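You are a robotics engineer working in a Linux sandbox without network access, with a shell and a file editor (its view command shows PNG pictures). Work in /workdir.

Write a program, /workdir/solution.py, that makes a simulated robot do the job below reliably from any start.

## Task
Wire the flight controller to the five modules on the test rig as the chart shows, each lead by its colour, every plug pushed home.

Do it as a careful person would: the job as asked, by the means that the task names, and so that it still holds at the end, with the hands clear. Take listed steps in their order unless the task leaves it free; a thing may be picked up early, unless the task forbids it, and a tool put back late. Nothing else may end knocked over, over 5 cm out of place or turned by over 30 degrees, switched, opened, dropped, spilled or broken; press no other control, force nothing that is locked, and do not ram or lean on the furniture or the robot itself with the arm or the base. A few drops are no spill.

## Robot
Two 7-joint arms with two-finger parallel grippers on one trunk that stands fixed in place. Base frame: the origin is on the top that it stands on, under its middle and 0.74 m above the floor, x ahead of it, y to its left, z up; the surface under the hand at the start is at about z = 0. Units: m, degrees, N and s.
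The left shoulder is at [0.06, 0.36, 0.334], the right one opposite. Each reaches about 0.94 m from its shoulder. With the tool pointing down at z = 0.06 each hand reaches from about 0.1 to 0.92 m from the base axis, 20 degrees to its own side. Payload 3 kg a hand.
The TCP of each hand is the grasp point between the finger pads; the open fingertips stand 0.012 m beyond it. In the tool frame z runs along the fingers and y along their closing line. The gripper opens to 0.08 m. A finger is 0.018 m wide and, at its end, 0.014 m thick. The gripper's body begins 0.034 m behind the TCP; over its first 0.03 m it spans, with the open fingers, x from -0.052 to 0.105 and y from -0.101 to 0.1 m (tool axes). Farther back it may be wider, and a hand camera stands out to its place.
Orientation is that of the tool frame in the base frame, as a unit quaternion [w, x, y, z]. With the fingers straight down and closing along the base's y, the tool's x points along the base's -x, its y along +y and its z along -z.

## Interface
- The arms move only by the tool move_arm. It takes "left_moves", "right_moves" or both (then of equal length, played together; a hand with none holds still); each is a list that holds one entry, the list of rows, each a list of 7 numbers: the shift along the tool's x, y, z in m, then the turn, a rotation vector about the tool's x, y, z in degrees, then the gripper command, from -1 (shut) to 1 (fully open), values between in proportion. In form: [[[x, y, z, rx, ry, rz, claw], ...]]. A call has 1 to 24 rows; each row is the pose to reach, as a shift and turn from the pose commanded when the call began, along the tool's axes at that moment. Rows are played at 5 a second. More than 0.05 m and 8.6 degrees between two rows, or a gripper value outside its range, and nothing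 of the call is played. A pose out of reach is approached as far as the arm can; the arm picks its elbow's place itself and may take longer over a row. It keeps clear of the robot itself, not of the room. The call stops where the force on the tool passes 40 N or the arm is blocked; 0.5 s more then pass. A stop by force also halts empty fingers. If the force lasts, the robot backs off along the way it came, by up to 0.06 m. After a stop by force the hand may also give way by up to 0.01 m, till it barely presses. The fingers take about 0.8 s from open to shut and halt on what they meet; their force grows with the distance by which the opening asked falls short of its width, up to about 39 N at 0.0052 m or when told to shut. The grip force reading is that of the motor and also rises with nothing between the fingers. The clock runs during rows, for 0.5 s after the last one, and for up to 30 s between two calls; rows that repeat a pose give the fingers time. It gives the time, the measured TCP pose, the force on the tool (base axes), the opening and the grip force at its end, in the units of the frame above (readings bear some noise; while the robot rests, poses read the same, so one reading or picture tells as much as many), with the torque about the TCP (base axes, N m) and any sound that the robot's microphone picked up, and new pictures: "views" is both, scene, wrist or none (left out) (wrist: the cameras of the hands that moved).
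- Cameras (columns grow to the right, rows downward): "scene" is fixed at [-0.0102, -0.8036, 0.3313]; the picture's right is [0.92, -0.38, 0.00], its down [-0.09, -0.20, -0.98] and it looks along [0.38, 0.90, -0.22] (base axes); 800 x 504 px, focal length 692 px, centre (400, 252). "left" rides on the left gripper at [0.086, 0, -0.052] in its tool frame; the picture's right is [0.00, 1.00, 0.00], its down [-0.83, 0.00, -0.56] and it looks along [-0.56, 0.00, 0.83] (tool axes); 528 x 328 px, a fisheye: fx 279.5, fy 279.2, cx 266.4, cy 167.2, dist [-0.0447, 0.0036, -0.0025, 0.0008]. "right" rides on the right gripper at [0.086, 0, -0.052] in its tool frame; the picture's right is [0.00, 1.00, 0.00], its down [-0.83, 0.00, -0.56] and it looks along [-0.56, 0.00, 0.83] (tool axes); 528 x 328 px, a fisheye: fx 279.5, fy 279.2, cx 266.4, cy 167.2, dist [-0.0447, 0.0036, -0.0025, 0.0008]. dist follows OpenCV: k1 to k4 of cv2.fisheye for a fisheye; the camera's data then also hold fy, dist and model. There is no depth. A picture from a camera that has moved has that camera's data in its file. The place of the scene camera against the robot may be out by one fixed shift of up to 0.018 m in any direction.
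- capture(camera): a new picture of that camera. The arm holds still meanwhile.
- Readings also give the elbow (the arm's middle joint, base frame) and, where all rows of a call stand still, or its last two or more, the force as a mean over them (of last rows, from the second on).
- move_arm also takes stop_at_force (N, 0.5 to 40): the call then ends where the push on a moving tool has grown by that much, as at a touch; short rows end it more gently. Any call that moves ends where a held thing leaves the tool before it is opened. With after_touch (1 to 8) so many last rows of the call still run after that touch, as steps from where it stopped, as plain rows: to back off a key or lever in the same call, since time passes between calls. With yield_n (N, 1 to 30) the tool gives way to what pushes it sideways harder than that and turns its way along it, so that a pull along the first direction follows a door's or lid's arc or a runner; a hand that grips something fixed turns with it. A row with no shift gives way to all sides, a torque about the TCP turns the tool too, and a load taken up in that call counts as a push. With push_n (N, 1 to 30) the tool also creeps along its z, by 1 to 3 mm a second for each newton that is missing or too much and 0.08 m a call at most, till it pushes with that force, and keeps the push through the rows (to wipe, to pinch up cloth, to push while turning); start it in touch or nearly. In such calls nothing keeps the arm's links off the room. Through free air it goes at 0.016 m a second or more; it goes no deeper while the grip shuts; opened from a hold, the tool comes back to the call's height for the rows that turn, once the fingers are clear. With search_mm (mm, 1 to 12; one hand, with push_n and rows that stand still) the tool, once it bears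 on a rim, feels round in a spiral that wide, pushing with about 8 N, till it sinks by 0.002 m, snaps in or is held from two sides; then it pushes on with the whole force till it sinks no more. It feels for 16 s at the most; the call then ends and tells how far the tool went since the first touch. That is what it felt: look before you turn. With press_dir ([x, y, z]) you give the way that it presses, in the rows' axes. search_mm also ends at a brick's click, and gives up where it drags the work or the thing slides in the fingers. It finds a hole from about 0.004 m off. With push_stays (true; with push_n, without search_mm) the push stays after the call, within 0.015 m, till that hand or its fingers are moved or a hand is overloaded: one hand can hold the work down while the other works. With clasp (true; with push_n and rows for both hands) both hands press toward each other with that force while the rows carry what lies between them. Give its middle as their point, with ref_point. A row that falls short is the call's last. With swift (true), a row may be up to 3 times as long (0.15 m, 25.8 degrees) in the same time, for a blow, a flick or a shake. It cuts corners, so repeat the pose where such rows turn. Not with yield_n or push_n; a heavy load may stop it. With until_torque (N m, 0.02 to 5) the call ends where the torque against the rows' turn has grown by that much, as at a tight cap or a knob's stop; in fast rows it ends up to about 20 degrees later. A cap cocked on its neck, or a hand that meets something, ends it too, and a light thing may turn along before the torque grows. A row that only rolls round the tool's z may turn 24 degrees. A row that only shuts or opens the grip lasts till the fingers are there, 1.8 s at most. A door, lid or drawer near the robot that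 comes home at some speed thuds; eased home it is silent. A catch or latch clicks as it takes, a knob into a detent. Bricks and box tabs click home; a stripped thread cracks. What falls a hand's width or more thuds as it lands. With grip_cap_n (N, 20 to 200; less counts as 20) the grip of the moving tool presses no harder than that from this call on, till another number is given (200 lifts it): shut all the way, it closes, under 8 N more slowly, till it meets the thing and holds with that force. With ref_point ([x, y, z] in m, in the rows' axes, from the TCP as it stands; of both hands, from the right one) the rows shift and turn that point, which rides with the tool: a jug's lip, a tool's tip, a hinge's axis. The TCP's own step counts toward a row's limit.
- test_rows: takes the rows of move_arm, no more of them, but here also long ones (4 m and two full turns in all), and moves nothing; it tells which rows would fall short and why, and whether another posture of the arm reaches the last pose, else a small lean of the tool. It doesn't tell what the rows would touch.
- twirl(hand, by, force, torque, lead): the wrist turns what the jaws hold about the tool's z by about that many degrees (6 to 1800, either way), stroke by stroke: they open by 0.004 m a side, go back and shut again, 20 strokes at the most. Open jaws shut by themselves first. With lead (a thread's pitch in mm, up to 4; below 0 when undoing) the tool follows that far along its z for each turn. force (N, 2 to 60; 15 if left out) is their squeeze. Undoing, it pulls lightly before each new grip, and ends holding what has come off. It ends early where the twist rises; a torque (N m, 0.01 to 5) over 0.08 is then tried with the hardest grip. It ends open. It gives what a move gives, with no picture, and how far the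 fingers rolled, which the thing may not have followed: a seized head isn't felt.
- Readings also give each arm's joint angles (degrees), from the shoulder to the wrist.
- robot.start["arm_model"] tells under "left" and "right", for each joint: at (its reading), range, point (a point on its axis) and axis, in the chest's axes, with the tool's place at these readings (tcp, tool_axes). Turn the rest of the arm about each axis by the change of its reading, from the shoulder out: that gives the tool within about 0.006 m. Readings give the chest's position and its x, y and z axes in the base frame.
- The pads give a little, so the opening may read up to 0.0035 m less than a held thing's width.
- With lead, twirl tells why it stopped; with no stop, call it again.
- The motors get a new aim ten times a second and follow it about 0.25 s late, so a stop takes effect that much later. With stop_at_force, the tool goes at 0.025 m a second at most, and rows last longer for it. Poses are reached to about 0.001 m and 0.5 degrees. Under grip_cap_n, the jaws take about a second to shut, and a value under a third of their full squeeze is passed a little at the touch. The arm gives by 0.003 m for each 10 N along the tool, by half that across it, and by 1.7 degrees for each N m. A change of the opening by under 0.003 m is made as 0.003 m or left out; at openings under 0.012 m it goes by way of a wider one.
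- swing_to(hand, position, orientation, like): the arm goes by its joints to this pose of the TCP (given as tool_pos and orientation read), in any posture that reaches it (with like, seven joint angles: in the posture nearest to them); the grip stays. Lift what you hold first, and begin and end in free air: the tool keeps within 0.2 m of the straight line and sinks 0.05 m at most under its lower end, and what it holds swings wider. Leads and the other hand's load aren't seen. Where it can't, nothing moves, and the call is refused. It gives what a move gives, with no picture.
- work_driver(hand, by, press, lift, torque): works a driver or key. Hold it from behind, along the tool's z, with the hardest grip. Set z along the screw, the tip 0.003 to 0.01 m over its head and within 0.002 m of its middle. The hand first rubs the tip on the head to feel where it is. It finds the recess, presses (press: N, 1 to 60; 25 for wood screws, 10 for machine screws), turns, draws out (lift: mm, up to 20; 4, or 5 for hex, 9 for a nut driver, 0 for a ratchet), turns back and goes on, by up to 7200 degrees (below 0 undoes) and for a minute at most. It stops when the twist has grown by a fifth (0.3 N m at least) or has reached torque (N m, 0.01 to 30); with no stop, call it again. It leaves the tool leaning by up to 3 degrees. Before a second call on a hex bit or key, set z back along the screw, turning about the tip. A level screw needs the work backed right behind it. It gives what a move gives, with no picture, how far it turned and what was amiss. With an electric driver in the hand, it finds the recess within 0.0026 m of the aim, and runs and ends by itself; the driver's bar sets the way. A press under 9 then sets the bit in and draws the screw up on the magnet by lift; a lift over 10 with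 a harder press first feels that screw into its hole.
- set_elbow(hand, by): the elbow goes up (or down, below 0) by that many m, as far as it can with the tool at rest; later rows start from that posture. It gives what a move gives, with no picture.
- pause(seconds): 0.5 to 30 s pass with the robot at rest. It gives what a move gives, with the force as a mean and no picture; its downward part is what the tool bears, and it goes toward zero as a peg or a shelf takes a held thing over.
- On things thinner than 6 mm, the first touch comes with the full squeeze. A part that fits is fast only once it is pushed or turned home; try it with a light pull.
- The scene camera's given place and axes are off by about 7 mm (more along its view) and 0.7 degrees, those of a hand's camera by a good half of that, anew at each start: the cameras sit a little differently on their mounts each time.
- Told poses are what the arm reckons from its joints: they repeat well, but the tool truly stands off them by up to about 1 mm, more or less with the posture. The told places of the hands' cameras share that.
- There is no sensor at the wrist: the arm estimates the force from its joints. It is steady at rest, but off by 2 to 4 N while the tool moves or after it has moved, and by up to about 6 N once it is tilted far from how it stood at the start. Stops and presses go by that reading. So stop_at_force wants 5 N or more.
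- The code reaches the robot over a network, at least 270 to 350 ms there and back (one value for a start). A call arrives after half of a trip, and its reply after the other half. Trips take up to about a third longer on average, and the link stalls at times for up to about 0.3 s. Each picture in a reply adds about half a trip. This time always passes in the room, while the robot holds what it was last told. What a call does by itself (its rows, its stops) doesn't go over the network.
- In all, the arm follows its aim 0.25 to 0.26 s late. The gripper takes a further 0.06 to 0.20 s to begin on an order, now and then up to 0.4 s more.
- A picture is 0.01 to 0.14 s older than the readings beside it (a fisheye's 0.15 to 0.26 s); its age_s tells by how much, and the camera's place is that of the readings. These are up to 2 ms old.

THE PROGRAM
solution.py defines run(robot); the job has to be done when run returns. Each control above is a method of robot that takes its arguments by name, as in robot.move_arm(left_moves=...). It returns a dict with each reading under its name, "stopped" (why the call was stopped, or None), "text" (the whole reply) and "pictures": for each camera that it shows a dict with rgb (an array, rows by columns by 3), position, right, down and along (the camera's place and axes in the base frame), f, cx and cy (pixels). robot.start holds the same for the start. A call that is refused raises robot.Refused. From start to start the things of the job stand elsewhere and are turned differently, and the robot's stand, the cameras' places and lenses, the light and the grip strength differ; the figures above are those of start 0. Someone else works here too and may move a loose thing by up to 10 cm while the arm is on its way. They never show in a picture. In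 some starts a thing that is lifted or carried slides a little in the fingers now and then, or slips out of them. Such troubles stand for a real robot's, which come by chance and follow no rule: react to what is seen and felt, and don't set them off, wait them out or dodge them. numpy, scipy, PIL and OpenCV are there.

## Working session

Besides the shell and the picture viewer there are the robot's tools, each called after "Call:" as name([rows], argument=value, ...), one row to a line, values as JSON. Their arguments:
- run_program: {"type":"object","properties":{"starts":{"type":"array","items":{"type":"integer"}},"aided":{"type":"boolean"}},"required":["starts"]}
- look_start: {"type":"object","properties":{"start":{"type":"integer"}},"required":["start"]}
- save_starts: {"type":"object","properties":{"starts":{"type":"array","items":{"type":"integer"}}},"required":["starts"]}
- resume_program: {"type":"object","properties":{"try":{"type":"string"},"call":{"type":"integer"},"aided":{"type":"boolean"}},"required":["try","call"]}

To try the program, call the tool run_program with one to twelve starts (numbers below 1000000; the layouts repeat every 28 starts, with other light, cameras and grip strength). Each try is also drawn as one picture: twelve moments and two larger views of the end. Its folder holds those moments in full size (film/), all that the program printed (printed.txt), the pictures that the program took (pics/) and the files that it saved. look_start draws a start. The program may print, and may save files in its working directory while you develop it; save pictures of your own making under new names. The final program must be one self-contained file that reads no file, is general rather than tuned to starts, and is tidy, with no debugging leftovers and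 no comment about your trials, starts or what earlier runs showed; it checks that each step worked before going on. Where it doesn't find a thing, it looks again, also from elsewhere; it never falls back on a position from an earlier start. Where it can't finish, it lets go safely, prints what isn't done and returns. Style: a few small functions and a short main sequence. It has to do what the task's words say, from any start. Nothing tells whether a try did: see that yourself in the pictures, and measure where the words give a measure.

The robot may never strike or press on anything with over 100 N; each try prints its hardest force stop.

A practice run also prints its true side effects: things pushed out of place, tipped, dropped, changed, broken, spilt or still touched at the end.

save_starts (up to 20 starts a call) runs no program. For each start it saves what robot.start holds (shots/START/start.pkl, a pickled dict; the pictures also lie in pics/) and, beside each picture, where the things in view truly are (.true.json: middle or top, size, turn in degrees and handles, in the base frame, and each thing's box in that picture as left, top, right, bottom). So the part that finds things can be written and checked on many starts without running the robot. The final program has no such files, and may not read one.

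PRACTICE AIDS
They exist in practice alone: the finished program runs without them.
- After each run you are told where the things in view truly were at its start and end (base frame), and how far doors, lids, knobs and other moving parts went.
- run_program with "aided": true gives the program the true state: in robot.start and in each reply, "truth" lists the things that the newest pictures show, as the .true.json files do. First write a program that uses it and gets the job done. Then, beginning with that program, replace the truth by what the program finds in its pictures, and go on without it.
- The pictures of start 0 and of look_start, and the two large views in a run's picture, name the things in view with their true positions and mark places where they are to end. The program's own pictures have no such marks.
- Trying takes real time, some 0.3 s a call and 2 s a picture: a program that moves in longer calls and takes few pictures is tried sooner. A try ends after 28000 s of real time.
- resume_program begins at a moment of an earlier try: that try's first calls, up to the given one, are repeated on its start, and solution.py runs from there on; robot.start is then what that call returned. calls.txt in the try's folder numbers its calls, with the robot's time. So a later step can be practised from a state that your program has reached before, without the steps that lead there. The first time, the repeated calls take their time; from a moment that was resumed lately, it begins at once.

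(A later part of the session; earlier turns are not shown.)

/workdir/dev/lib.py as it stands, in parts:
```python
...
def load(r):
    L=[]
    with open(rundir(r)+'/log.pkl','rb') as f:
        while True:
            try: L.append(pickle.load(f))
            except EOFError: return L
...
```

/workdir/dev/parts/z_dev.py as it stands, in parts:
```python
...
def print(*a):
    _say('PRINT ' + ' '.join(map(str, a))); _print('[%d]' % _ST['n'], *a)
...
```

```bash
cd /workdir && cat dev/parts/d_hand.py
```

```text
# ---------------------------------------------------------------- picking up and laying down

Grasp = namedtuple("Grasp", "hand tilt turn")

HAND_OUTLINE = np.vstack([grid((-0.052,), np.linspace(-0.04, 0.04, 5), (-0.034, -0.1)),
                          grid((-0.042, 0.042), (-0.07, 0.07), (-0.034, -0.1)),
                          grid((-0.033, 0.033), (-0.1, 0.1), (-0.034, -0.1)),
                          grid((0.105,), (-0.03, 0.03), (-0.05,)),
                          grid((-0.009, 0.009), (-0.032, 0.032), (0.012,))])
FINGER = grid(np.linspace(-0.012, 0.008, 11), np.linspace(0.013, 0.028, 8))
CARRY_Z = 0.075


def grasp_pose(plug, grasp, gap=0.0015, along=0.0):
    """The hand's pose round a plug, with the fingertips this far above its underside."""
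    sin, cos = np.sin(np.radians(grasp.tilt)), np.cos(np.radians(grasp.tilt))
    place = [along - 0.003 - 0.012 * sin, 0, 0.012 * cos + 0.009 * abs(sin) + gap - HALF_HEIGHT]
    return pose([plug.x, plug.y, plug.z], plug.heading + grasp.turn) @ tool(place, 0, grasp.tilt)


def clear_of_rig(hand_pose, seated):
    """Whether the hand keeps off the modules and its fingers off the plugs in these sockets."""
    x, y, z = apply(hand_pose, HAND_OUTLINE).T
    on_rig = (abs(y) < RIG_END + 0.01) & (x > np.where(z > 0.065, 0.003, -0.005)) & (z < 0.15)
    x, y, _ = apply(hand_pose, grid((-0.009, 0.009), np.linspace(-0.03, 0.03, 7), (0.006,))).T
    return not on_rig.any() and not any(((x > -0.03) & (abs(y - SOCKETS[index].y) < 0.012)).any()
                                        for index in seated)


def crowding(table, plug, along=0.0, inward=0.0):
    """How much of the place for each finger is taken by leads."""
    return np.array([table.clutter(plug, (FINGER + [along, -inward, 0]) * [1, side, 1])
                     for side in (1, -1)])


def covered(table, plug):
    return table.clutter(plug, BODY * 0.9, other_than(plug.colour)) > 0.04


def look_closely(arms, hand, plug):
    """Finds the plug again from right above it."""
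    view, = arms.look({hand: tool([min(plug.x + 0.05, 0.0), plug.y, 0.15], 0, -22)})
    table = Table([view], (plug.x - 0.11, plug.y - 0.11), (plug.x + 0.11, plug.y + 0.11), 0.0008)
    near = [p for p in table.plugs(plug.colour) if np.hypot(p.x - plug.x, p.y - plug.y) < 0.012]
    note("close", table=table, plugs=near, plug=plug, views=[view])  # DEV
    if not near:
        raise Setback(f"the {plug.colour} plug is no longer where it was")
    return near[0], table


def above(hand_pose):
    """The same pose higher up: over the aerials near the rig, but low near the shoulders."""
    x, y, _ = hand_pose[:3, 3]
    return frame([x, y, np.interp(x, [-0.13, -0.08], [0.08, 0.16])], hand_pose[:3, :3])


def close_on(arms, hand, down, goal, opening):
    """Comes down with the fingers so far open, slides along to the goal and shuts them."""
    arms.openings[hand] = opening
    there = (arms.move({hand: above(down)})
             and arms.move({hand: frame([*down[:2, 3], 0.065], down[:3, :3])}, step=0.025, rest=1)
             and arms.move({hand: moved(down, [0, 0, 0.01])}, stop_at_force=12)
             and arms.move({hand: down}, step=0.003, stop_at_force=12)
             and (down is goal or arms.move({hand: goal}, step=0.004, stop_at_force=12)))
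    if not there:
        raise Setback("something was in the way of the fingers")
    arms.grip(hand, 0)


def holds_plug(arms, hand):
    return abs(arms.width(hand) - 0.0172) < 0.0013


def pick(arms, plug, grasp, table, seated):
    """Grips the plug by its sides, pushing aside a lead that lies on it; gives its frame in the hand."""
    crowded = crowding(table, plug).max() > 0.02
    gap, entry = 0.005 if crowded else 0.0015, 0.0
    down = goal = grasp_pose(plug, grasp, gap)
    if covered(table, plug):
        entries = [along for along in np.arange(-0.045, 0.04, 0.005)
                   if clear_of_rig(grasp_pose(plug, grasp, gap, along), seated)]
        entry = min(entries, key=lambda a: crowding(table, plug, a).sum() + abs(a), default=0.0)
        down = grasp_pose(plug, grasp, gap, entry)
    note("pick", grasp=grasp, gap=gap, entry=round(entry, 3), crowd=crowding(table, plug).round(2))  # DEV
    close_on(arms, grasp.hand, down, goal, (0.025 if crowded else 0.03) + 0.028 * abs(np.sin(np.radians(grasp.turn))))
    note("gripped", width=arms.width(grasp.hand), hand=grasp.hand, plug=plug, grasp=grasp)  # DEV
    if not holds_plug(arms, grasp.hand):
        raise Setback(f"the fingers did not close on the {plug.colour} plug's sides")
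    lying = pose([plug.x, plug.y, plug.z], plug.heading + grasp.turn)
    held = np.linalg.inv(arms.at(grasp.hand)) @ lying
    held[1, 3] = 0
    if entry < -0.004:
        arms.shift(grasp.hand, lying[:3, :3] @ [-0.03, 0, 0.002], step=0.005)
    return held


def carry_path(start, goal, lane=False):
    """Up, away from the rig for turning, behind the other leads if asked, and over the goal."""
    x, y = start[:2, 3]
    path = [frame([x, y, CARRY_Z], start[:3, :3])]
    if abs(start[0, 1]) > 0.2 or x > -0.055:
        path.append(frame([min(x, -0.12), y, CARRY_Z], start[:3, :3]))
    if lane:
        path += [frame([-0.17, y + share * (goal[1, 3] - y), CARRY_Z], goal[:3, :3])
                 for share in (0.3, 0.95)]
    return path + [frame([min(goal[0, 3], -0.055), goal[1, 3], CARRY_Z], goal[:3, :3])]


def carry(arms, hand, path):
    width = arms.width(hand)
    for goal in path:
        there = arms.move({hand: goal}, stop_at_force=12)
        if arms.width(hand) < width - 0.002:
            raise Setback("the lead slipped out of the fingers")
        if not there:
            raise Setback("the lead held the hand back")


def lay_down(arms, hand, goal):
    carry(arms, hand, carry_path(arms.at(hand), goal))
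    arms.move({hand: moved(goal, [0, 0, 0.015])}, stop_at_force=8)
    arms.move({hand: goal}, step=0.002, stop_at_force=7)


def let_go(arms, hand):
    """Opens the fingers, lower down if they hold a lead in the air, and rises clear of the leads."""
    if arms.openings[hand] == 0:
        here = arms.at(hand)
        if arms.width(hand) > 0.002 and here[2, 3] > 0.05:
            arms.move({hand: frame([min(here[0, 3], -0.055), here[1, 3], 0.022], here[:3, :3])},
                      step=0.003, stop_at_force=8)
        arms.grip(hand, min(arms.width(hand) + 0.008, 0.08))
    x, y, z = arms.at(hand)[:3, 3]
    if z < 0.06:
        arms.move({hand: moved(arms.at(hand), [-0.008 * (x > -0.05), 0, 0.035])}, step=0.008)
    top = frame([min(x, -0.055), y, min(above(arms.at(hand))[2, 3], 0.13)], arms.at(hand)[:3, :3])
    for _ in range(4):
        if arms.move({hand: top}, stop_at_force=9) or not arms.reading["stopped"]:
            break
        top[0, 3] = min(top[0, 3] + 0.012, -0.045)
    arms.move({hand: above(arms.at(hand))})
    arms.move({hand: tool([-0.06, y, 0.22])})
    arms.raise_elbow(hand)


def cord_holds(table, plug, seated, spot):
    """Poses of a hand that pinches the plug's cord, pulls it out and lays it down; best first."""
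    stretch = grid(np.linspace(-0.01, 0.01, 9), (-0.003, 0, 0.003))
    holds = []
    for (count, place), turn, tilt, way in product(enumerate(table.cord(plug)), (0, 20, -20, 40, -40),
                                                   (0, 15, -12), (0, 180)):
        out = pose([0, 0, 0], place.heading)[:3, :3] @ [-0.04, 0, 0.004]
        out[0] = min(out[0], -0.01)
        place = place._replace(heading=(place.heading + turn + way + 180) % 360 - 180)
        start = grasp_pose(place, Grasp(None, tilt, 0), 0.0007, 0.003)
        if count > 0 and abs(place.heading) < 110 and clear_of_rig(start, seated):
            cost = (4 * crowding(table, place, 0.002, 0.007).sum() + 0.02 * count
                    + 4 * table.clutter(place, stretch, other_than(plug.colour))
                    + 0.005 * (abs(turn) + abs(tilt)) + 0.003 * way)
            yaw = 100 * np.sign(place.heading) - spot.heading if way else 0
            end = grasp_pose(spot, Grasp(None, tilt, yaw), 0.004, 0 if way else -0.022 - 0.004 * count)
            holds.append((cost, start, moved(start, out), end))
    return [hold[1:] for hold in sorted(holds, key=lambda hold: hold[0])]


def tow(arms, hand, start, out, end):
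    close_on(arms, hand, start, start, 0.014)
    note("pinched", width=arms.width(hand), start=start[:3, 3], end=end[:3, 3])  # DEV
    if not 0.001 < arms.width(hand) < 0.0065:
        raise Setback("the fingers did not close on the cord")
    carry(arms, hand, [out])
    lay_down(arms, hand, end)


# ---------------------------------------------------------------- pushing a plug in

def fit_held(view, colour, expected):
    """A held plug's frame, from its black sleeve and its far top edge, or None."""
    mask = view.mask("pale" if colour == "white" else colour)
    value = view.rgb.max(2)
    arc = np.radians(np.linspace(-10, 190, 15))
    ring = np.stack([0 * arc, np.cos(arc), np.sin(arc)], 1)
    backs = grid((-HALF_LENGTH,), np.arange(-0.003, 0.003, 0.00015), np.arange(-0.009, 0.009, 0.00015))

    def round_sleeve(image, radius):
        return view.sample(image, apply(expected, backs[:, None] + ring * (RELIEF_RADIUS + radius)))

    inside, outside = round_sleeve(value, -0.0005), round_sleeve(value, 0.0005)
    darkness = 1 - round_sleeve(value, -0.0009).mean(1) / (round_sleeve(value, 0.0012).mean(1) + 0.01)
    sleeves = (outside - inside).mean(1) * ramp(darkness, 0, 0.6) * round_sleeve(mask, 0.0015).mean(1)
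    back = backs[sleeves.argmax()]

    plugs = [expected @ pose(back, 0, pitch) @ pose([HALF_LENGTH, 0, 0]) for pitch in np.arange(-24, 24, 0.2)]
    edge = grid((HALF_LENGTH,), np.linspace(-0.005, 0.005, 9), HALF_HEIGHT + np.array([-12, -4, 4, 12]) / 1e4)
    places = np.array([apply(plug, edge) for plug in plugs]).reshape(-1, 9, 4, 3)
    steps = [np.diff(view.sample(np.ascontiguousarray(channel), places[:, :, 1:3]))[..., 0].mean(1)
             for channel in cv2.split(view.rgb)]
    below, _, _, above = view.sample(mask, places).mean(1).T
    edges = np.linalg.norm(steps, axis=0) * below * (1 - above) ** 2
    note("held", back=back[1:] * 1000, pitch=edges.argmax() * 0.2 - 24, dark=darkness[sleeves.argmax()], sleeve=sleeves.max(), edge=edges.max(), views=[view], colour=colour, expected=expected)  # DEV
    if darkness[sleeves.argmax()] < 0.3 or edges.max() < 0.03:
        return None
    return plugs[edges.argmax()]


def holding(held, place):
    """The hand's pose that puts the plug level with its tip at place."""
    return pose(np.subtract(place, [TIP, 0, 0])) @ np.linalg.inv(held)


def lean(held):
    return np.degrees(np.arcsin(held[2, 0]))


def sight(arms, hand, colour, index, held):
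    """Sees plug and socket in one picture; gives the plug's frame in the hand and the hole."""
    seen = None
    for drop in (0.001, -0.001, 0.002):
        low = socket_place(index) - [0.017, 0, 0.00044 * lean(held) + drop]
        view, = arms.look({hand: holding(held, low)}, step=0.008)
        if not holds_plug(arms, hand):
            raise Setback("the plug slipped out of the fingers")
        seen = fit_held(view, colour, arms.at(hand) @ held)
        hole = find_socket(view, socket_place(index), 0.004)
        note("sight", hole=None if hole is None else (hole - socket_place(index)) * 1000, hand=hand, seen=seen)  # DEV
        if seen is not None:
            held = np.linalg.inv(arms.at(hand)) @ seen
            if not SOCKETS[index].tilt <= lean(held) < 36:
                raise Setback(f"the {colour} plug has turned in the fingers")
            if hole is not None:
                return held, hole
    return held, socket_place(index)


def feel(arms, hand, index, held):
    """Touches the wall under the socket with the tip, to learn how far it stands out."""
    wall = socket_place(index) - [0, 0, 0.011]
    arms.move({hand: holding(held, wall - [0.014, 0, 0])}, step=0.005)
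    touched = not arms.shift(hand, [0.023, 0, 0], step=0.001, stop_at_force=6)
    depth = apply(arms.at(hand) @ held, [TIP, 0, 0])[0]
    note("feel", touched=touched, depth=depth * 1000)  # DEV
    arms.shift(hand, [-0.012, 0, 0], step=0.004)
    if not touched or depth > 0.006:
        raise Setback("the plug has slid back in the fingers")
    return held @ pose([-depth, 0, 0])


def push(arms, hand, held, hole):
    """Lines the plug up and pushes it in step by step; tells whether it snapped home."""
    before = holding(held, hole - [0.003, 0, 0])
    arms.move({hand: holding(held, hole - [0.009, 0, 0])}, step=0.005)
    for _ in range(2):
        arms.move({hand: before}, step=0.003, rest=1)
        if np.linalg.norm((arms.at(hand) - before)[1:3, 3]) < 0.0004:
            break
    return press(arms, hand, held, 0.006)


def press(arms, hand, held, first):
    """Pushes the plug on step by step; tells whether it snapped home."""
    free, latched = arms.force(hand), arms.latched
    for step in (first, *[0.0025] * 12):
        arms.shift(hand, [step, 0, 0], step=0.001)
        depth = apply(arms.at(hand) @ held, [TIP, 0, 0])[0]
        force = free[0] - arms.force(hand)[0]
        note("push", depth=depth * 1000, force=arms.force(hand) - free, snap=arms.latched > latched)  # DEV
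        if arms.latched > latched:
            arms.shift(hand, [0.001, 0, 0])
            break
        if force > 34 or arms.reading["stopped"] or (force > 17 and depth < 0.002):
            break
    arms.shift(hand, [arms.force(hand)[0] * 0.0003, 0, 0], step=0.003)
    return arms.latched > latched


def plug_in(arms, hand, colour, index, held):
    for attempt, nudge in enumerate(((0, 0), (0, 0), (0, -1), (0, 1), (1, 0), (-1, 0))):
        seen, hole = sight(arms, hand, colour, index, held)
        if attempt or abs(apply(np.linalg.inv(held) @ seen, [TIP, 0, 0])[2]) > 0.002:
            seen, hole = sight(arms, hand, colour, index, feel(arms, hand, index, seen))
        held = seen
        if push(arms, hand, held, hole + np.array([0, *nudge]) * 0.0013):
            arms.grip(hand, 0.025)
            return
        arms.shift(hand, [-0.018, 0, 0], step=0.003)
    raise Setback(f"the {colour} plug did not go into {SOCKETS[index].name}")
```

```bash
cd /workdir && cat dev/parts/e_plan.py dev/parts/z_dev.py dev/build.py dev/ed.py dev/tl.py dev/sv.py
```

```text
# ---------------------------------------------------------------- what to do next

# A plug goes into its socket, by the lane behind the other leads if it drags its lead far;
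# without a socket it is laid down on the spot.
Step = namedtuple("Step", "plug spot socket lane", defaults=(None, False))


def standing_out(view, colour, index):
    """How far the back of a plug in this socket stands from the face, or None without a plug."""
    xs = np.arange(-0.008, -0.05, -0.0005)
    top = grid(xs, (-0.006, -0.005, 0.005, 0.006), (HALF_HEIGHT,)) + socket_place(index)
    fill = view.sample(view.mask(colour), top).reshape(len(xs), -1).mean(1)
    if fill[(xs < -0.012) & (xs > -0.022)].mean() < 0.6:
        return None
    return -xs[np.argmax((fill < 0.5) & (xs < -0.02))]


def survey(arms, wiring, elsewhere):
    """Looks down; gives the table's map and how far the plugs seen in their sockets stand out."""
    arms.openings = {hand: 0.08 for hand in SIDES}
    x, y, z, tilt = ((-0.03, 0, 0.26, -30), (-0.1, 0.04, 0.24, -15), (-0.1, -0.04, 0.3, -28))[elsewhere % 3]
    views = []
    for left, right in ((0.35, -0.12), (0.12, -0.35)):
        views += arms.look({"left": tool([x, y + left, z], 0, tilt),
                            "right": tool([x, y + right, z], 0, tilt)})
    table = Table(views, (-0.36, -0.62), (0.08, 0.62), 0.0015)
    outs = [standing_out(min(views, key=lambda v: abs(v.camera[1, 3] - SOCKETS[index].y)), colour, index)
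            for index, colour in enumerate(wiring)]
    note("survey", table=table, views=views, outs=[o and round(o * 1000, 1) for o in outs], wiring=wiring, latched=arms.latched)  # DEV
    return table, {index: out for index, out in enumerate(outs) if out is not None}


class Planner:
    """Orders the leads so that no loose plug gets shut in under a lead that is plugged in."""

    def __init__(self, table, shoulders, wiring, seated):
        self.table, self.shoulders, self.seated = table, shoulders, seated
        self.ends = {c: [i for i, colour in enumerate(wiring) if colour == c] for c in LEADS}
        self.empty = {c: [i for i in self.ends[c] if i not in seated] for c in LEADS}
        loose = {c: table.plugs(c)[:len(empty)] for c, empty in self.empty.items() if empty}
        self.loose = {c: sorted(plugs, key=lambda p: -p.y) for c, plugs in loose.items() if plugs}
        self.done = frozenset(c for c in LEADS if not self.empty[c])
        self.free_spot = cache(self.free_spot)

    def in_loops(self, colours, x, y, margin):
        """Whether places lie within the loops that these leads form when they are plugged in."""
        inside = np.zeros(np.shape(x), bool)
        for colour in colours:
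            left, right = (SOCKETS[index].y for index in self.ends[colour])
            depth = np.sqrt(LEAD_LENGTH ** 2 - (left - right) ** 2) / 2 - 0.01
            inside |= np.hypot(np.minimum(x + 0.034, 0) / (depth + margin),
                               (2 * y - left - right) / (left - right + 2 * margin)) < 1
        return inside

    def other_end(self, plug):
        others = [(p.x, p.y) for p in self.loose[plug.colour] if p != plug]
        others += [(-0.034, SOCKETS[i].y) for i in self.ends[plug.colour] if i in self.seated]
        return others[0] if others else (plug.x - 0.1, plug.y)

    def free_spot(self, plug, loops=frozenset()):
        """The trouble of laying a plug down clear of other leads and these loops, and the spot."""
        rows = grid(np.arange(-0.26, -0.11, 0.01), plug.y + np.arange(-0.15, 0.155, 0.01),
                    [np.clip(plug.heading / 2, -35, 35)])
        x, y, _ = rows.T
        room = laid(rows, grid(np.linspace(-0.025, 0.025, 11), np.linspace(-0.035, 0.035, 15)))
        behind = laid(rows, grid(np.arange(-0.12, -0.02, 0.003), (0,)))
        span = np.linalg.norm(rows[:, :2] - self.other_end(plug), axis=1)
        stretch = np.linalg.norm(rows[:, None, :2] - self.shoulders, axis=2).min(1)
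        cost = (5 * self.table.taken(room, other_than(plug.colour))
                + ramp(self.table.taken(behind, other_than(plug.colour)), 0, 0.06)
                + 3 * self.in_loops(loops, x, y, 0.035)
                + 20 * abs(span - span.clip(0.08, 0.26)) + 3 * ramp(stretch, 0.33, 0.22) ** 2
                + np.hypot(2 * (x - plug.x), 10 * (y - plug.y)))
        return cost.min(), Plug(plug.colour, *rows[cost.argmin()])

    def buried(self, plug, colour):
        """The trouble of gripping a plug while this other lead still lies where it does."""
        return (min(self.table.clutter(plug, BODY, [colour]) * 15, 2.5)
                + min(self.table.clutter(plug, np.vstack([FINGER, FINGER * [1, -1, 1]]), [colour]) * 5, 0.6))

    def hindrance(self, first, later):
        """The trouble of wiring one lead while another lies on its plugs or in its way."""
        ys = [plug.y for plug in self.loose[first]] + [SOCKETS[i].y for i in self.ends[first]]
        return (sum(self.buried(plug, later) for plug in self.loose[first])
                + sum(0.3 for plug in self.loose[later] if min(ys) < plug.y < max(ys)))

    def clearings(self, order):
        """The plugs that have to be laid aside for this order: trouble, step and the leads before."""
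        for count, colour in enumerate(order):
            loops = frozenset(order[:count])
            for plug in self.loose[colour]:
                if self.in_loops(loops, plug.x, plug.y, 0.018) and not self.shut_in(plug):
                    cost, spot = self.free_spot(plug, loops)
                    yield 1 + cost + covered(self.table, plug), Step(plug, spot)

    def shut_in(self, plug):
        return self.in_loops(self.done, plug.x, plug.y, -0.01)

    def plugging(self, colour):
        """The step that plugs in the next end of a lead, so that its ends need not cross."""
        plugs, empty = self.loose[colour], self.empty[colour]
        steps = []
        for plug, index in zip(plugs, empty) if len(plugs) == 2 else product(plugs, empty):
            side = 1 if index == self.ends[colour][0] else -1
            ahead = side * (SOCKETS[index].y - self.other_end(plug)[1])
            lane = len(empty) == 2 and ahead > 0.27 and not self.shut_in(plug)
            steps.append((3 * (ahead < 0.04) + abs(ahead) + covered(self.table, plug),
                          Step(plug, self.free_spot(plug)[1], index, lane)))
        return min(steps, key=lambda step: step[0])[1]

    def next_step(self, setbacks):
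        """Goes on with the lead that is first in the best order, once its loop's room is clear."""
        pairs = {pair: self.hindrance(*pair) for pair in permutations(self.loose, 2)}

        def trouble(order):
            first = order[0]
            hidden = len(self.empty[first]) - len(self.loose[first])
            return (sum(pairs[pair] for pair in combinations(order, 2))
                    + sum(cost for cost, _ in self.clearings(order))
                    + 4 * (setbacks[first] // 3) + 3 * len(self.empty[first]) + 10 * hidden)

        order = min(permutations(self.loose), key=trouble)
        clearings = [(cost, step) for cost, step in self.clearings(order) if setbacks[step.plug.colour] < 3
                     and self.in_loops(order[:1], step.plug.x, step.plug.y, 0.018)
                     and not self.in_loops(order[:1], step.spot.x, step.spot.y, 0.03)]
        step = min(clearings, key=lambda c: c[0])[1] if clearings else self.plugging(order[0])
        note("options", order="".join(c[0] for c in order), cost=trouble(order), step=step, loose=[p for v in self.loose.values() for p in v])  # DEV
        return step


# ---------------------------------------------------------------- the job

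def shoulders(arms):
    return apply(np.linalg.inv(arms.rig), [[0.06, 0.36 * side, 0] for side in SIDES.values()])[:, :2]


def handiest(arms, *poses):
    """The hands, first the one whose wrist is best placed for these poses."""
    wrists = np.array([apply(hand_pose, [0, 0, -0.3])[:2] for hand_pose in poses])
    strain = abs(np.linalg.norm(wrists[:, None] - shoulders(arms), axis=2) - 0.52).max(0)
    return [list(SIDES)[index] for index in strain.argsort()]


def target(step, grasp):
    """The hand's pose at the end of the step."""
    if step.socket is not None:
        return tool(socket_place(step.socket) + [-0.017, 0, 0.008], 0, grasp.tilt)
    heading = 100 * np.sign(grasp.turn) if abs(grasp.turn) > 90 else step.spot.heading
    return grasp_pose(step.spot._replace(heading=heading), grasp._replace(turn=0))


def choose_grasp(arms, step, seated):
    """A hand, its lean and its turn that can both pick the plug and bring it there, or None."""
    plug = step.plug
    turns = list(dict.fromkeys(-np.clip(plug.heading, -turn, turn) for turn in (0, 12, 25)))
    if step.socket is None:
        tilts = (4, 14, 25, -10)
        turns += [-180 * np.sign(plug.heading)] * int(abs(plug.heading) > 90)
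    else:
        tilts = [tilt for tilt in (12, 22, 25, 0) if tilt >= SOCKETS[step.socket].tilt + 3]
    grasps = [Grasp(None, tilt, turn) for turn, tilt in product(turns, tilts)]
    grasps = [grasp for grasp in grasps if clear_of_rig(grasp_pose(plug, grasp), seated)]
    if not grasps:
        return None
    for hand in handiest(arms, grasp_pose(plug, grasps[0]), target(step, grasps[0])):
        arms.take_turn(hand, plug.y)
        for grasp in grasps:
            start, goal = grasp_pose(plug, grasp), target(step, grasp)
            if arms.reaches(hand, [above(start), start, *carry_path(start, goal, step.lane), goal]):
                return grasp._replace(hand=hand)
    return None


def bring(arms, planner, step, grasp):
    """Picks the plug up and plugs it in or lays it down."""
    hand = grasp.hand
    plug, table = look_closely(arms, hand, step.plug)
    try:
        held = pick(arms, plug, grasp, table, planner.seated)
        if step.socket is None:
            return lay_down(arms, hand, target(step, grasp))
        goal = holding(held, socket_place(step.socket) - [0.017, 0, 0])
        carry(arms, hand, carry_path(arms.at(hand), goal, step.lane))
        try:
            plug_in(arms, hand, plug.colour, step.socket, held)
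        except Setback:
            if holds_plug(arms, hand) and not planner.shut_in(step.plug):
                _, spot = planner.free_spot(Plug(plug.colour, -0.03, SOCKETS[step.socket].y, 0))
                lay_down(arms, hand, target(Step(plug, spot), grasp._replace(turn=0)))
            raise
        planner.seated.add(step.socket)
    finally:
        let_go(arms, hand)


def pull_clear(arms, step, seated):
    """Tows a plug that cannot be gripped where it lies to its spot, by the cord."""
    for hand in handiest(arms, grasp_pose(step.plug, Grasp(None, 0, 0), along=-0.04)):
        arms.take_turn(hand, step.plug.y)
        plug, table = look_closely(arms, hand, step.plug)
        for start, out, end in cord_holds(table, plug, seated, step.spot)[:10]:
            if arms.reaches(hand, [above(start), start, *carry_path(out, end), end]):
                try:
                    return tow(arms, hand, start, out, end)
                finally:
                    let_go(arms, hand)
        arms.move({hand: tool([-0.05, plug.y, 0.22])})
    raise Setback(f"the {step.plug.colour} lead offers no hold")


def take(arms, planner, step, by_cord):
    """Does the step, or else moves the plug to a better place; tells whether it did the step."""
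    for option in () if by_cord else dict.fromkeys((step, Step(step.plug, step.spot))):
        grasp = choose_grasp(arms, option, planner.seated)
        if grasp is not None:
            bring(arms, planner, option, grasp)
            return option == step
    pull_clear(arms, step, planner.seated)
    return False


def press_home(arms, colour, index, out):
    """Grips a plug that may have come loose in its socket and pushes it again."""
    plug = Plug(colour, HALF_LENGTH - out, SOCKETS[index].y, 0, z=SOCKET_Z)
    goal = grasp_pose(plug, Grasp(None, max(SOCKETS[index].tilt + 3, 12), 0))
    hand = handiest(arms, goal)[0]
    arms.take_turn(hand, plug.y)
    arms.openings[hand] = 0.027
    try:
        if (arms.move({hand: moved(goal, [-0.03, 0, 0.06])})
                and arms.move({hand: moved(goal, [-0.005, 0, 0.025])}, stop_at_force=12)
                and arms.move({hand: goal}, stop_at_force=12)):
            arms.grip(hand, 0)
            if holds_plug(arms, hand):
                press(arms, hand, np.linalg.inv(goal) @ pose([plug.x, plug.y, plug.z]), 0.0025)
            arms.grip(hand, 0.027)
    finally:
        let_go(arms, hand)


def wire(arms, wiring):
    """Works plug by plug, each time from a new look; gives the sockets that hold their plug."""
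    seated, pressed, setbacks, misses = set(), set(), Counter(), 0
    for rounds_left in range(32, -1, -1):
        table, outs = survey(arms, wiring, misses)
        seated = set(outs) | (seated if arms.latched >= len(seated | set(outs)) else set())
        planner = Planner(table, shoulders(arms), wiring, seated)
        doubtful = set(outs) - pressed if arms.latched < len(seated) else set()
        if not rounds_left or misses > 3 or (len(seated) == len(SOCKETS) and not doubtful):
            break
        if planner.loose:
            misses, step = 0, planner.next_step(setbacks)
            count = setbacks[step.plug.colour]
            setbacks[step.plug.colour] += 1
            try:
                if take(arms, planner, step, count % 3 == 2):
                    setbacks[step.plug.colour] = 0
            except Setback as setback:
                print(f"Trying again: {setback}.")
        elif doubtful:
            index = max(doubtful, key=outs.get)
            pressed.add(index)
            press_home(arms, wiring[index], index, outs[index])
        else:
            misses += 1
    return seated


def run(robot):
    arms = Arms(robot)
    try:
        find_rig(arms)
        calibrate(arms)
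        seated = wire(arms, read_chart(arms))
        empty = [socket.name for index, socket in enumerate(SOCKETS) if index not in seated]
        print(f"Not plugged in: {', '.join(empty)}." if empty else "All five leads are plugged in.")
    except Setback as setback:
        print(f"No lead is plugged in: {setback}.")
    arms.move({hand: arms.aside(hand) for hand in SIDES})




# DEVHOOKS
import pickle as _pk, os as _os
_LOG = []; _TXT = []; _ST = dict(n=0, arms=None)
_COL = dict(red=(255, 0, 0), yellow=(255, 255, 0), green=(0, 255, 0), blue=(60, 60, 255), white=(255, 255, 255), black=(0, 0, 0))
_print = print
def print(*a):
    _say('PRINT ' + ' '.join(map(str, a))); _print('[%d]' % _ST['n'], *a)
def _say(s):
    with open('notes.txt', 'a') as f: f.write('%3d %s\n' % (_ST['n'], s))
def _f(v):
    if isinstance(v, Plug): return '%s(%.0f,%.0f,%.0f s%.2f)' % (v.colour[0], v.x * 1e3, v.y * 1e3, v.heading, v.score)
    if isinstance(v, Grasp): return '%s/%d/%d' % (v.hand, v.tilt, v.turn)
    if isinstance(v, np.ndarray): return '[' + ' '.join('%.3g' % (round(x, 4)) for x in v.ravel()) + ']'
    if isinstance(v, (float, np.floating)): return '%.3g' % v
    if isinstance(v, (list, tuple)): return '(' + ' '.join(map(_f, v)) + ')'
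    if isinstance(v, dict): return ' '.join('%s:%s' % (k, _f(x)) for k, x in v.items())
    return str(v)
def _plain(v):
    if isinstance(v, View): return dict(hand=v.hand, camera=v.camera, pic=v.lens)
    if isinstance(v, (list, tuple)): return [_plain(x) for x in v]
    if isinstance(v, dict): return {k: _plain(x) for k, x in v.items()}
    return v
def note(tag, **k):
    arms = k.pop('arms', None); k.pop('table', None); A = _ST['arms']
    if 'hand' in k: k['at'] = A.at(k['hand'])
    if tag in ('gripped', 'survey', 'sight'): k['J'] = ' | '.join(' '.join('%d' % a for a in A.reading[h + '_joint angles']) for h in ([k['hand']] if 'hand' in k else SIDES))
    if tag == 'survey': k['t'] = int(A.reading['clock'])
    with open('log.pkl', 'ab') as f: _pk.dump(dict(_plain(k), tag=tag, n=_ST['n'], truth=_ST.get('truth'), rig=A.rig), f)
    _say(tag + ' ' + _f({a: b for a, b in k.items() if a not in ('views', 'expected', 'rig', 'mounts', 'wiring', 'seen', 'at', 'hand')}))
class _Proxy:
    def __init__(s, r): s._r = r; s.start = r.start; s.Refused = r.Refused; _ST['aided'] = 'truth' in r.start
    def __getattr__(s, name):
        def call(**k):
            d = getattr(s._r, name)(**k); _ST['n'] += 1
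            if d.get('truth'): _ST['truth'] = d['truth']
            extra = [l[:150] for l in d['text'].split('\n') if l.startswith('heard') and 'snap' not in l or ('reach' in l or 'short' in l) and 'every row' not in l]
            if name == 'swing_to': _say('   swing ' + k['hand'] + _f(np.array(d[k['hand'] + '_joint angles'])))
            if name != 'set_elbow' and (d.get('stopped') or extra): _say('   ! %s %s %s' % (name, d.get('stopped') or '', extra))
            return d
        return call
_run, _init, _move = run, Arms.__init__, Arms.move
def _init2(s, r): _init(s, r); _ST['arms'] = s
def _move2(s, goals, *a, **k):
    ok = _move(s, goals, *a, **k)
    if not ok: _say('   ! move missed ' + _f({h: (g[:3, 3], row_between(s.at(h), g), s.force(h)) for h, g in goals.items()}))
    return ok
Arms.__init__, Arms.move = _init2, _move2
def run(robot):
    _run(_Proxy(robot))
    _print('clock', _ST['arms'].reading['clock'], 'calls', _ST['n'])
import sys,glob,re
P='/workdir/dev/parts/'
core=''.join(open(f).read() for f in sorted(glob.glob(P+'[a-e]_*.py')))
if len(sys.argv)>1 and sys.argv[1]=='final':
    out=''.join(l for l in core.splitlines(True) if not l.rstrip().endswith('# DEV'))
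else:
    out=core+open(P+'z_dev.py').read()+(open(sys.argv[1]).read() if len(sys.argv)>1 else '')
compile(out,'s','exec'); open('/workdir/solution.py','w').write(out); print(len(out.splitlines()),'lines')
def sub(p,*pairs):
    p='/workdir/dev/parts/'+p; s=open(p).read()
    for a,b in pairs:
        assert s.count(a)==1,(p,a,s.count(a))
        s=s.replace(a,b)
    open(p,'w').write(s)
import sys,re,glob
# usage: tl.py RUN [from to] : one line per cycle
d=glob.glob('/workdir/runs/'+sys.argv[1]+('*' if '_' not in sys.argv[1] else ''))[0]
a,b=(int(sys.argv[2]),int(sys.argv[3])) if len(sys.argv)>3 else (0,9999)
line='';nt=0;pu=[]
def flush():
    global line,nt,pu
    if line: print(line+(' tests-%d'%nt if nt else ''))
    line='';nt=0
for l in open(d+'/notes.txt'):
    n=int(l.split()[0]); t=l.split(None,1)[1].strip()
    if not a<=n<=b: continue
    t=re.sub(r' s[\d.]+\)',')',t)
    if t.startswith('survey'):
        flush(); o=re.search(r'outs:\((.*?)\)',t).group(1).split(); line='%d %s L%s'%(n,''.join('.' if x=='None' else '#' for x in o),re.search(r'latched:(\S+)',t).group(1))
    elif t.startswith('options'): line+=' '+re.search(r'order:(\S+)',t).group(1)+' '+re.search(r'step:\((.*?)\) loose',t).group(1).replace(' False','').replace(' None',' -').replace(' True','~')
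    elif t.startswith('pick'): line+=' '+re.search(r'grasp:(\S+)',t).group(1).replace('left','L').replace('right','R')+(' crowd'+re.search(r'crowd:(.*)',t).group(1) if '[0 0]' not in t else '')+(' e'+re.search(r'entry:(\S+)',t).group(1) if not re.search(r'entry:-?0 ',t) else '')
    elif t.startswith(('gripped','pinched')):
        w=float(re.search(r'width:(\S+)',t).group(1))*1e3
        if abs(w-17.1)>.5: line+=' %s%.1f'%(t[0],w)
    elif t.startswith('held'):
        m=re.search(r'back:\[(\S+) (\S+)\] pitch:(\S+)',t); 
        if max(abs(float(m.group(1))),abs(float(m.group(2))))>2.2 or abs(float(m.group(3)))>5: line+=' held(%s,%s,%s)'%m.groups()
    elif t.startswith('sight') and 'None' in t: line+=' nohole'
    elif t.startswith('feel'): line+=' feel'+re.search(r'depth:(\S+)',t).group(1)
    elif t.startswith('push'):
        pu.append(t)
        if 'snap:True' in t: line+=' SNAP%d/%s'%(len(pu),re.search(r'force:\[(\S+)',t).group(1)); pu=[]
    elif t.startswith('! test_rows'): nt+=1
    elif t.startswith('! move missed'):
        m=re.search(r'missed (\w)\w+:\(\[(.*?)\] \[(.*?)\] \[(.*?)\]',t); g,w,f=([float(x) for x in m.group(i).split()] for i in (2,3,4))
        line+=' [%d>%d,%d,%d short%d F%d,%d,%d]'%(n,*[x*1e3 for x in g],1e3*sum(x*x for x in w[:3])**.5,*f)
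    elif t.startswith('! move_arm'):
        if 'limit at' in t: line+=' !!'+re.search(r'limit at (\d+)',t).group(1)+'N'
        elif 'changed by' in t: line+=' !f'
        elif 'out of reach' in t: line+=' !reach('+(re.search(r': ([^:;]*); short',t) or re.search('(.)',t)).group(1)[-18:]+')'
        elif 'heard' not in t: line+=' !'+t[11:70]
        if 'heard' in t: line+=' '+re.search(r"heard[^']*",t).group(0)
    elif t.startswith('swing'): line+=' SWING'
    elif t.startswith('PRINT'): line+=' => '+t[6:].replace('Trying again: ','')[:34]
flush()
exec(open('/workdir/dev/lib.py').read())
# usage: sv.py RUN [survey|close|both] [from to]
L=load(sys.argv[1]); kind=sys.argv[2]; a,b=(int(sys.argv[3]),int(sys.argv[4])) if len(sys.argv)>3 else (0,9999)
ims=[]
for i,l in enumerate(L):
    if not a<=l['n']<=b or l['tag']!=kind: continue
    V=[mkview(v) for v in l['views']]
    if kind=='survey':
        lo,hi,c=(-0.3,-0.5),(0.04,0.5),0.0013; T=Table(V,lo,hi,c); P=[Plug(*p) for p in L[i+1].get('loose',[])] if i+1<len(L) else []
        ims.append(label(outline(photo(V,lo,hi,c),T,P),l['n']))
    else:
        p=Plug(*l['plug']); lo,hi,c=(p.x-.07,p.y-.07),(p.x+.07,p.y+.07),0.0004; T=Table(V,lo,hi,c)
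        ims.append(label(outline(photo(V,lo,hi,c),T,[Plug(*q) for q in l['plugs']]),l['n']))
C.save('/workdir/pics/a.png',C.tile(ims[:12],2 if kind=='survey' else 4))
```

```bash
cd /workdir && cat dev/lib.py | head -60; ls shots | head -40; python3 -c "
import pickle
s=pickle.load(open('shots/0/start.pkl','rb'))
print(s.keys())
import pprint; pprint.pprint(s['arm_model'],width=200)
print(s['text'])
"
```

```text
import sys,glob,pickle,time; sys.path.insert(0,'/workdir/dev')
import common as C
for f in sorted(glob.glob('/workdir/dev/parts/[a-e]_*.py')): exec(compile(open(f).read(),f,'exec'))
NOTES=[]
def note(tag,**k): NOTES.append((tag,k))
np.set_printoptions(suppress=True,linewidth=200,precision=2)
def rundir(r): return glob.glob(f'/workdir/runs/{r}*')[0] if '_' not in r else '/workdir/runs/'+r
def load(r):
    L=[]
    with open(rundir(r)+'/log.pkl','rb') as f:
        while True:
            try: L.append(pickle.load(f))
            except EOFError: return L
def mkview(d):
    v=View(d['hand'],d['pic']); v.camera=d['camera']; return v
COL=dict(red=(255,0,0),yellow=(255,255,0),green=(0,255,0),blue=(60,60,255),white=(255,255,255),black=(0,0,0))
def outline(im,T,plugs):
    for p in plugs:
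        q=(laid(p[1:4],np.array([[.013,.009],[.023,0],[.013,-.009],[-.013,-.009],[-.013,.009]]))[0]-T.low)/T.cell
        cv2.polylines(im,[q[:,::-1].round().astype(np.int32)],True,(255,0,255),1)
    return im[::-1,::-1].copy()
def draw(T,plugs=()):
    im=np.full((*T.maps['red'].shape,3),110.)
    for c,m in T.maps.items(): im=im*(1-m[...,None])+m[...,None]*np.array(COL[c])
    return outline(im.astype(np.uint8).copy(),T,plugs)
def photo(views,low,high,cell,z=0.007):
    x,y=np.meshgrid(*(np.arange(a,b,cell) for a,b in zip(low,high)),indexing='ij'); P=np.stack([x,y,x*0+z],-1)
    near=np.argmin([abs(y-v.camera[1,3]) for v in views],0)
    return np.stack([np.choose(near,[v.sample(np.ascontiguousarray(v.rgb[...,c]),P) for v in views]) for c in range(3)],-1).__mul__(125).clip(0,255).astype(np.uint8)
def label(im,t): return cv2.putText(np.ascontiguousarray(im),str(t),(4,16),0,0.5,(255,0,255),1)
def heldpic(v,T,k=4,mark=True):
    c=v.pixels(T[:3,3]).round().astype(int); o=c-45; o=o.clip(0,[437,237])
    im=cv2.resize((v.rgb[o[1]:o[1]+90,o[0]:o[0]+90]*140).clip(0,255).astype(np.uint8),None,fx=k,fy=k,interpolation=cv2.INTER_CUBIC)
    if mark:
        for pts,_ in EDGES:
            for q in v.pixels(apply(T,pts)): cv2.circle(im,tuple(((q-o+.5)*k-.5).round().astype(int).tolist()),1,(255,0,255),-1)
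    return im[::-1,::-1].copy()
0
1
10
11
12
13
14
15
16
17
18
19
2
20
21
22
23
24
25
26
27
3
4
5
6
7
8
9
dict_keys(['stopped', 'text', 'clock', 'left_tool_pos', 'left_orientation', 'left_ft_force', 'left_torque', 'left_grip_width', 'left_gripper_force', 'left_joint angles', 'left_elbow', 'right_tool_pos', 'right_orientation', 'right_ft_force', 'right_torque', 'right_grip_width', 'right_gripper_force', 'right_joint angles', 'right_elbow', 'chest position', 'chest axes', 'pictures', 'arm_model'])
{'left': {'at': [3.6, -1.46, 2.44, 123.34, 0.07, 58.13, 6.0],
          'axis': [[0.0, 0.0, -1.0], [0.0627, 0.998, 0.0], [0.0255, -0.0016, -0.9997], [0.1051, 0.9945, 0.0011], [-0.8445, 0.0887, 0.5281], [0.1045, 0.9945, 0.0], [0.0001, 0.0, 1.0]],
          'point': [[0.06, 0.36, 0.0], [0.06, 0.36, 0.0], [0.0519, 0.3605, 0.3159], [0.134, 0.3518, 0.318], [0.5016, 0.3131, 0.1853], [0.5016, 0.3131, 0.1853], [0.5891, 0.3039, 0.0783]],
          'range': [[-164.0, 164.0], [-99.0, 99.0], [-164.0, 164.0], [6.0, 174.0], [-164.0, 164.0], [-33.0, 179.0], [-209.0, 119.0]],
          'slides': [False, False, False, False, False, False, False],
          'tcp': [0.5891, 0.3039, -0.0217],
          'tool_axes': [[-1.0, 0.0, 0.0001], [0.0, 1.0, 0.0], [-0.0001, 0.0, -1.0]]},
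 'right': {'at': [7.12, -5.7, 5.67, 128.01, 0.66, 57.67, 12.42],
           'axis': [[0.0, 0.0, 1.0], [-0.124, 0.9923, 0.0], [-0.0985, -0.0123, 0.9951], [-0.221, 0.9752, -0.0098], [0.8252, 0.1816, -0.5349], [-0.215, 0.9766, -0.0001], [-0.0001, -0.0001, -1.0]],
           'point': [[0.06, -0.36, 0.0], [0.06, -0.36, 0.0], [0.0289, -0.3639, 0.3145], [0.1089, -0.3457, 0.3226], [0.4687, -0.2655, 0.1869], [0.4687, -0.2655, 0.1869], [0.5546, -0.2466, 0.0799]],
           'range': [[-164.0, 164.0], [-99.0, 99.0], [-164.0, 164.0], [6.0, 174.0], [-164.0, 164.0], [-33.0, 179.0], [-209.0, 119.0]],
           'slides': [False, False, False, False, False, False, False],
           'tcp': [0.5546, -0.2466, -0.0201],
           'tool_axes': [[-1.0, 0.0001, 0.0001], [0.0001, 1.0, -0.0001], [-0.0001, -0.0001, -1.0]]}}
clock: 0.0
left_tool_pos: [0.5892, 0.3038, 0.3123]
left_orientation: [0.0, 0.0, 1.0, 0.0]
left_ft_force: [0.0, 0.0, 0.0]
left_torque: [0.0, 0.0, 0.0]
left_grip_width: 0.0799
left_gripper_force: 0.0
left_joint angles: [3.6, -1.5, 2.4, 123.3, 0.1, 58.1, 6.0]
left_elbow: [0.134, 0.352, 0.6519]
right_tool_pos: [0.5546, -0.2467, 0.3137]
right_orientation: [0.0, 0.0, 1.0, 0.0]
right_ft_force: [0.0, 0.0, 0.0]
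right_torque: [0.0, 0.0, 0.0]
right_grip_width: 0.0799
right_gripper_force: 0.0
right_joint angles: [7.1, -5.7, 5.7, 128.0, 0.7, 57.7, 12.4]
right_elbow: [0.109, -0.3459, 0.6568]
chest position: [0.0001, -0.0001, 0.3339]
chest axes: [[1.0, 0.0, 0.0], [0.0, 1.0, 0.0], [0.0, 0.0, 1.0]]
```

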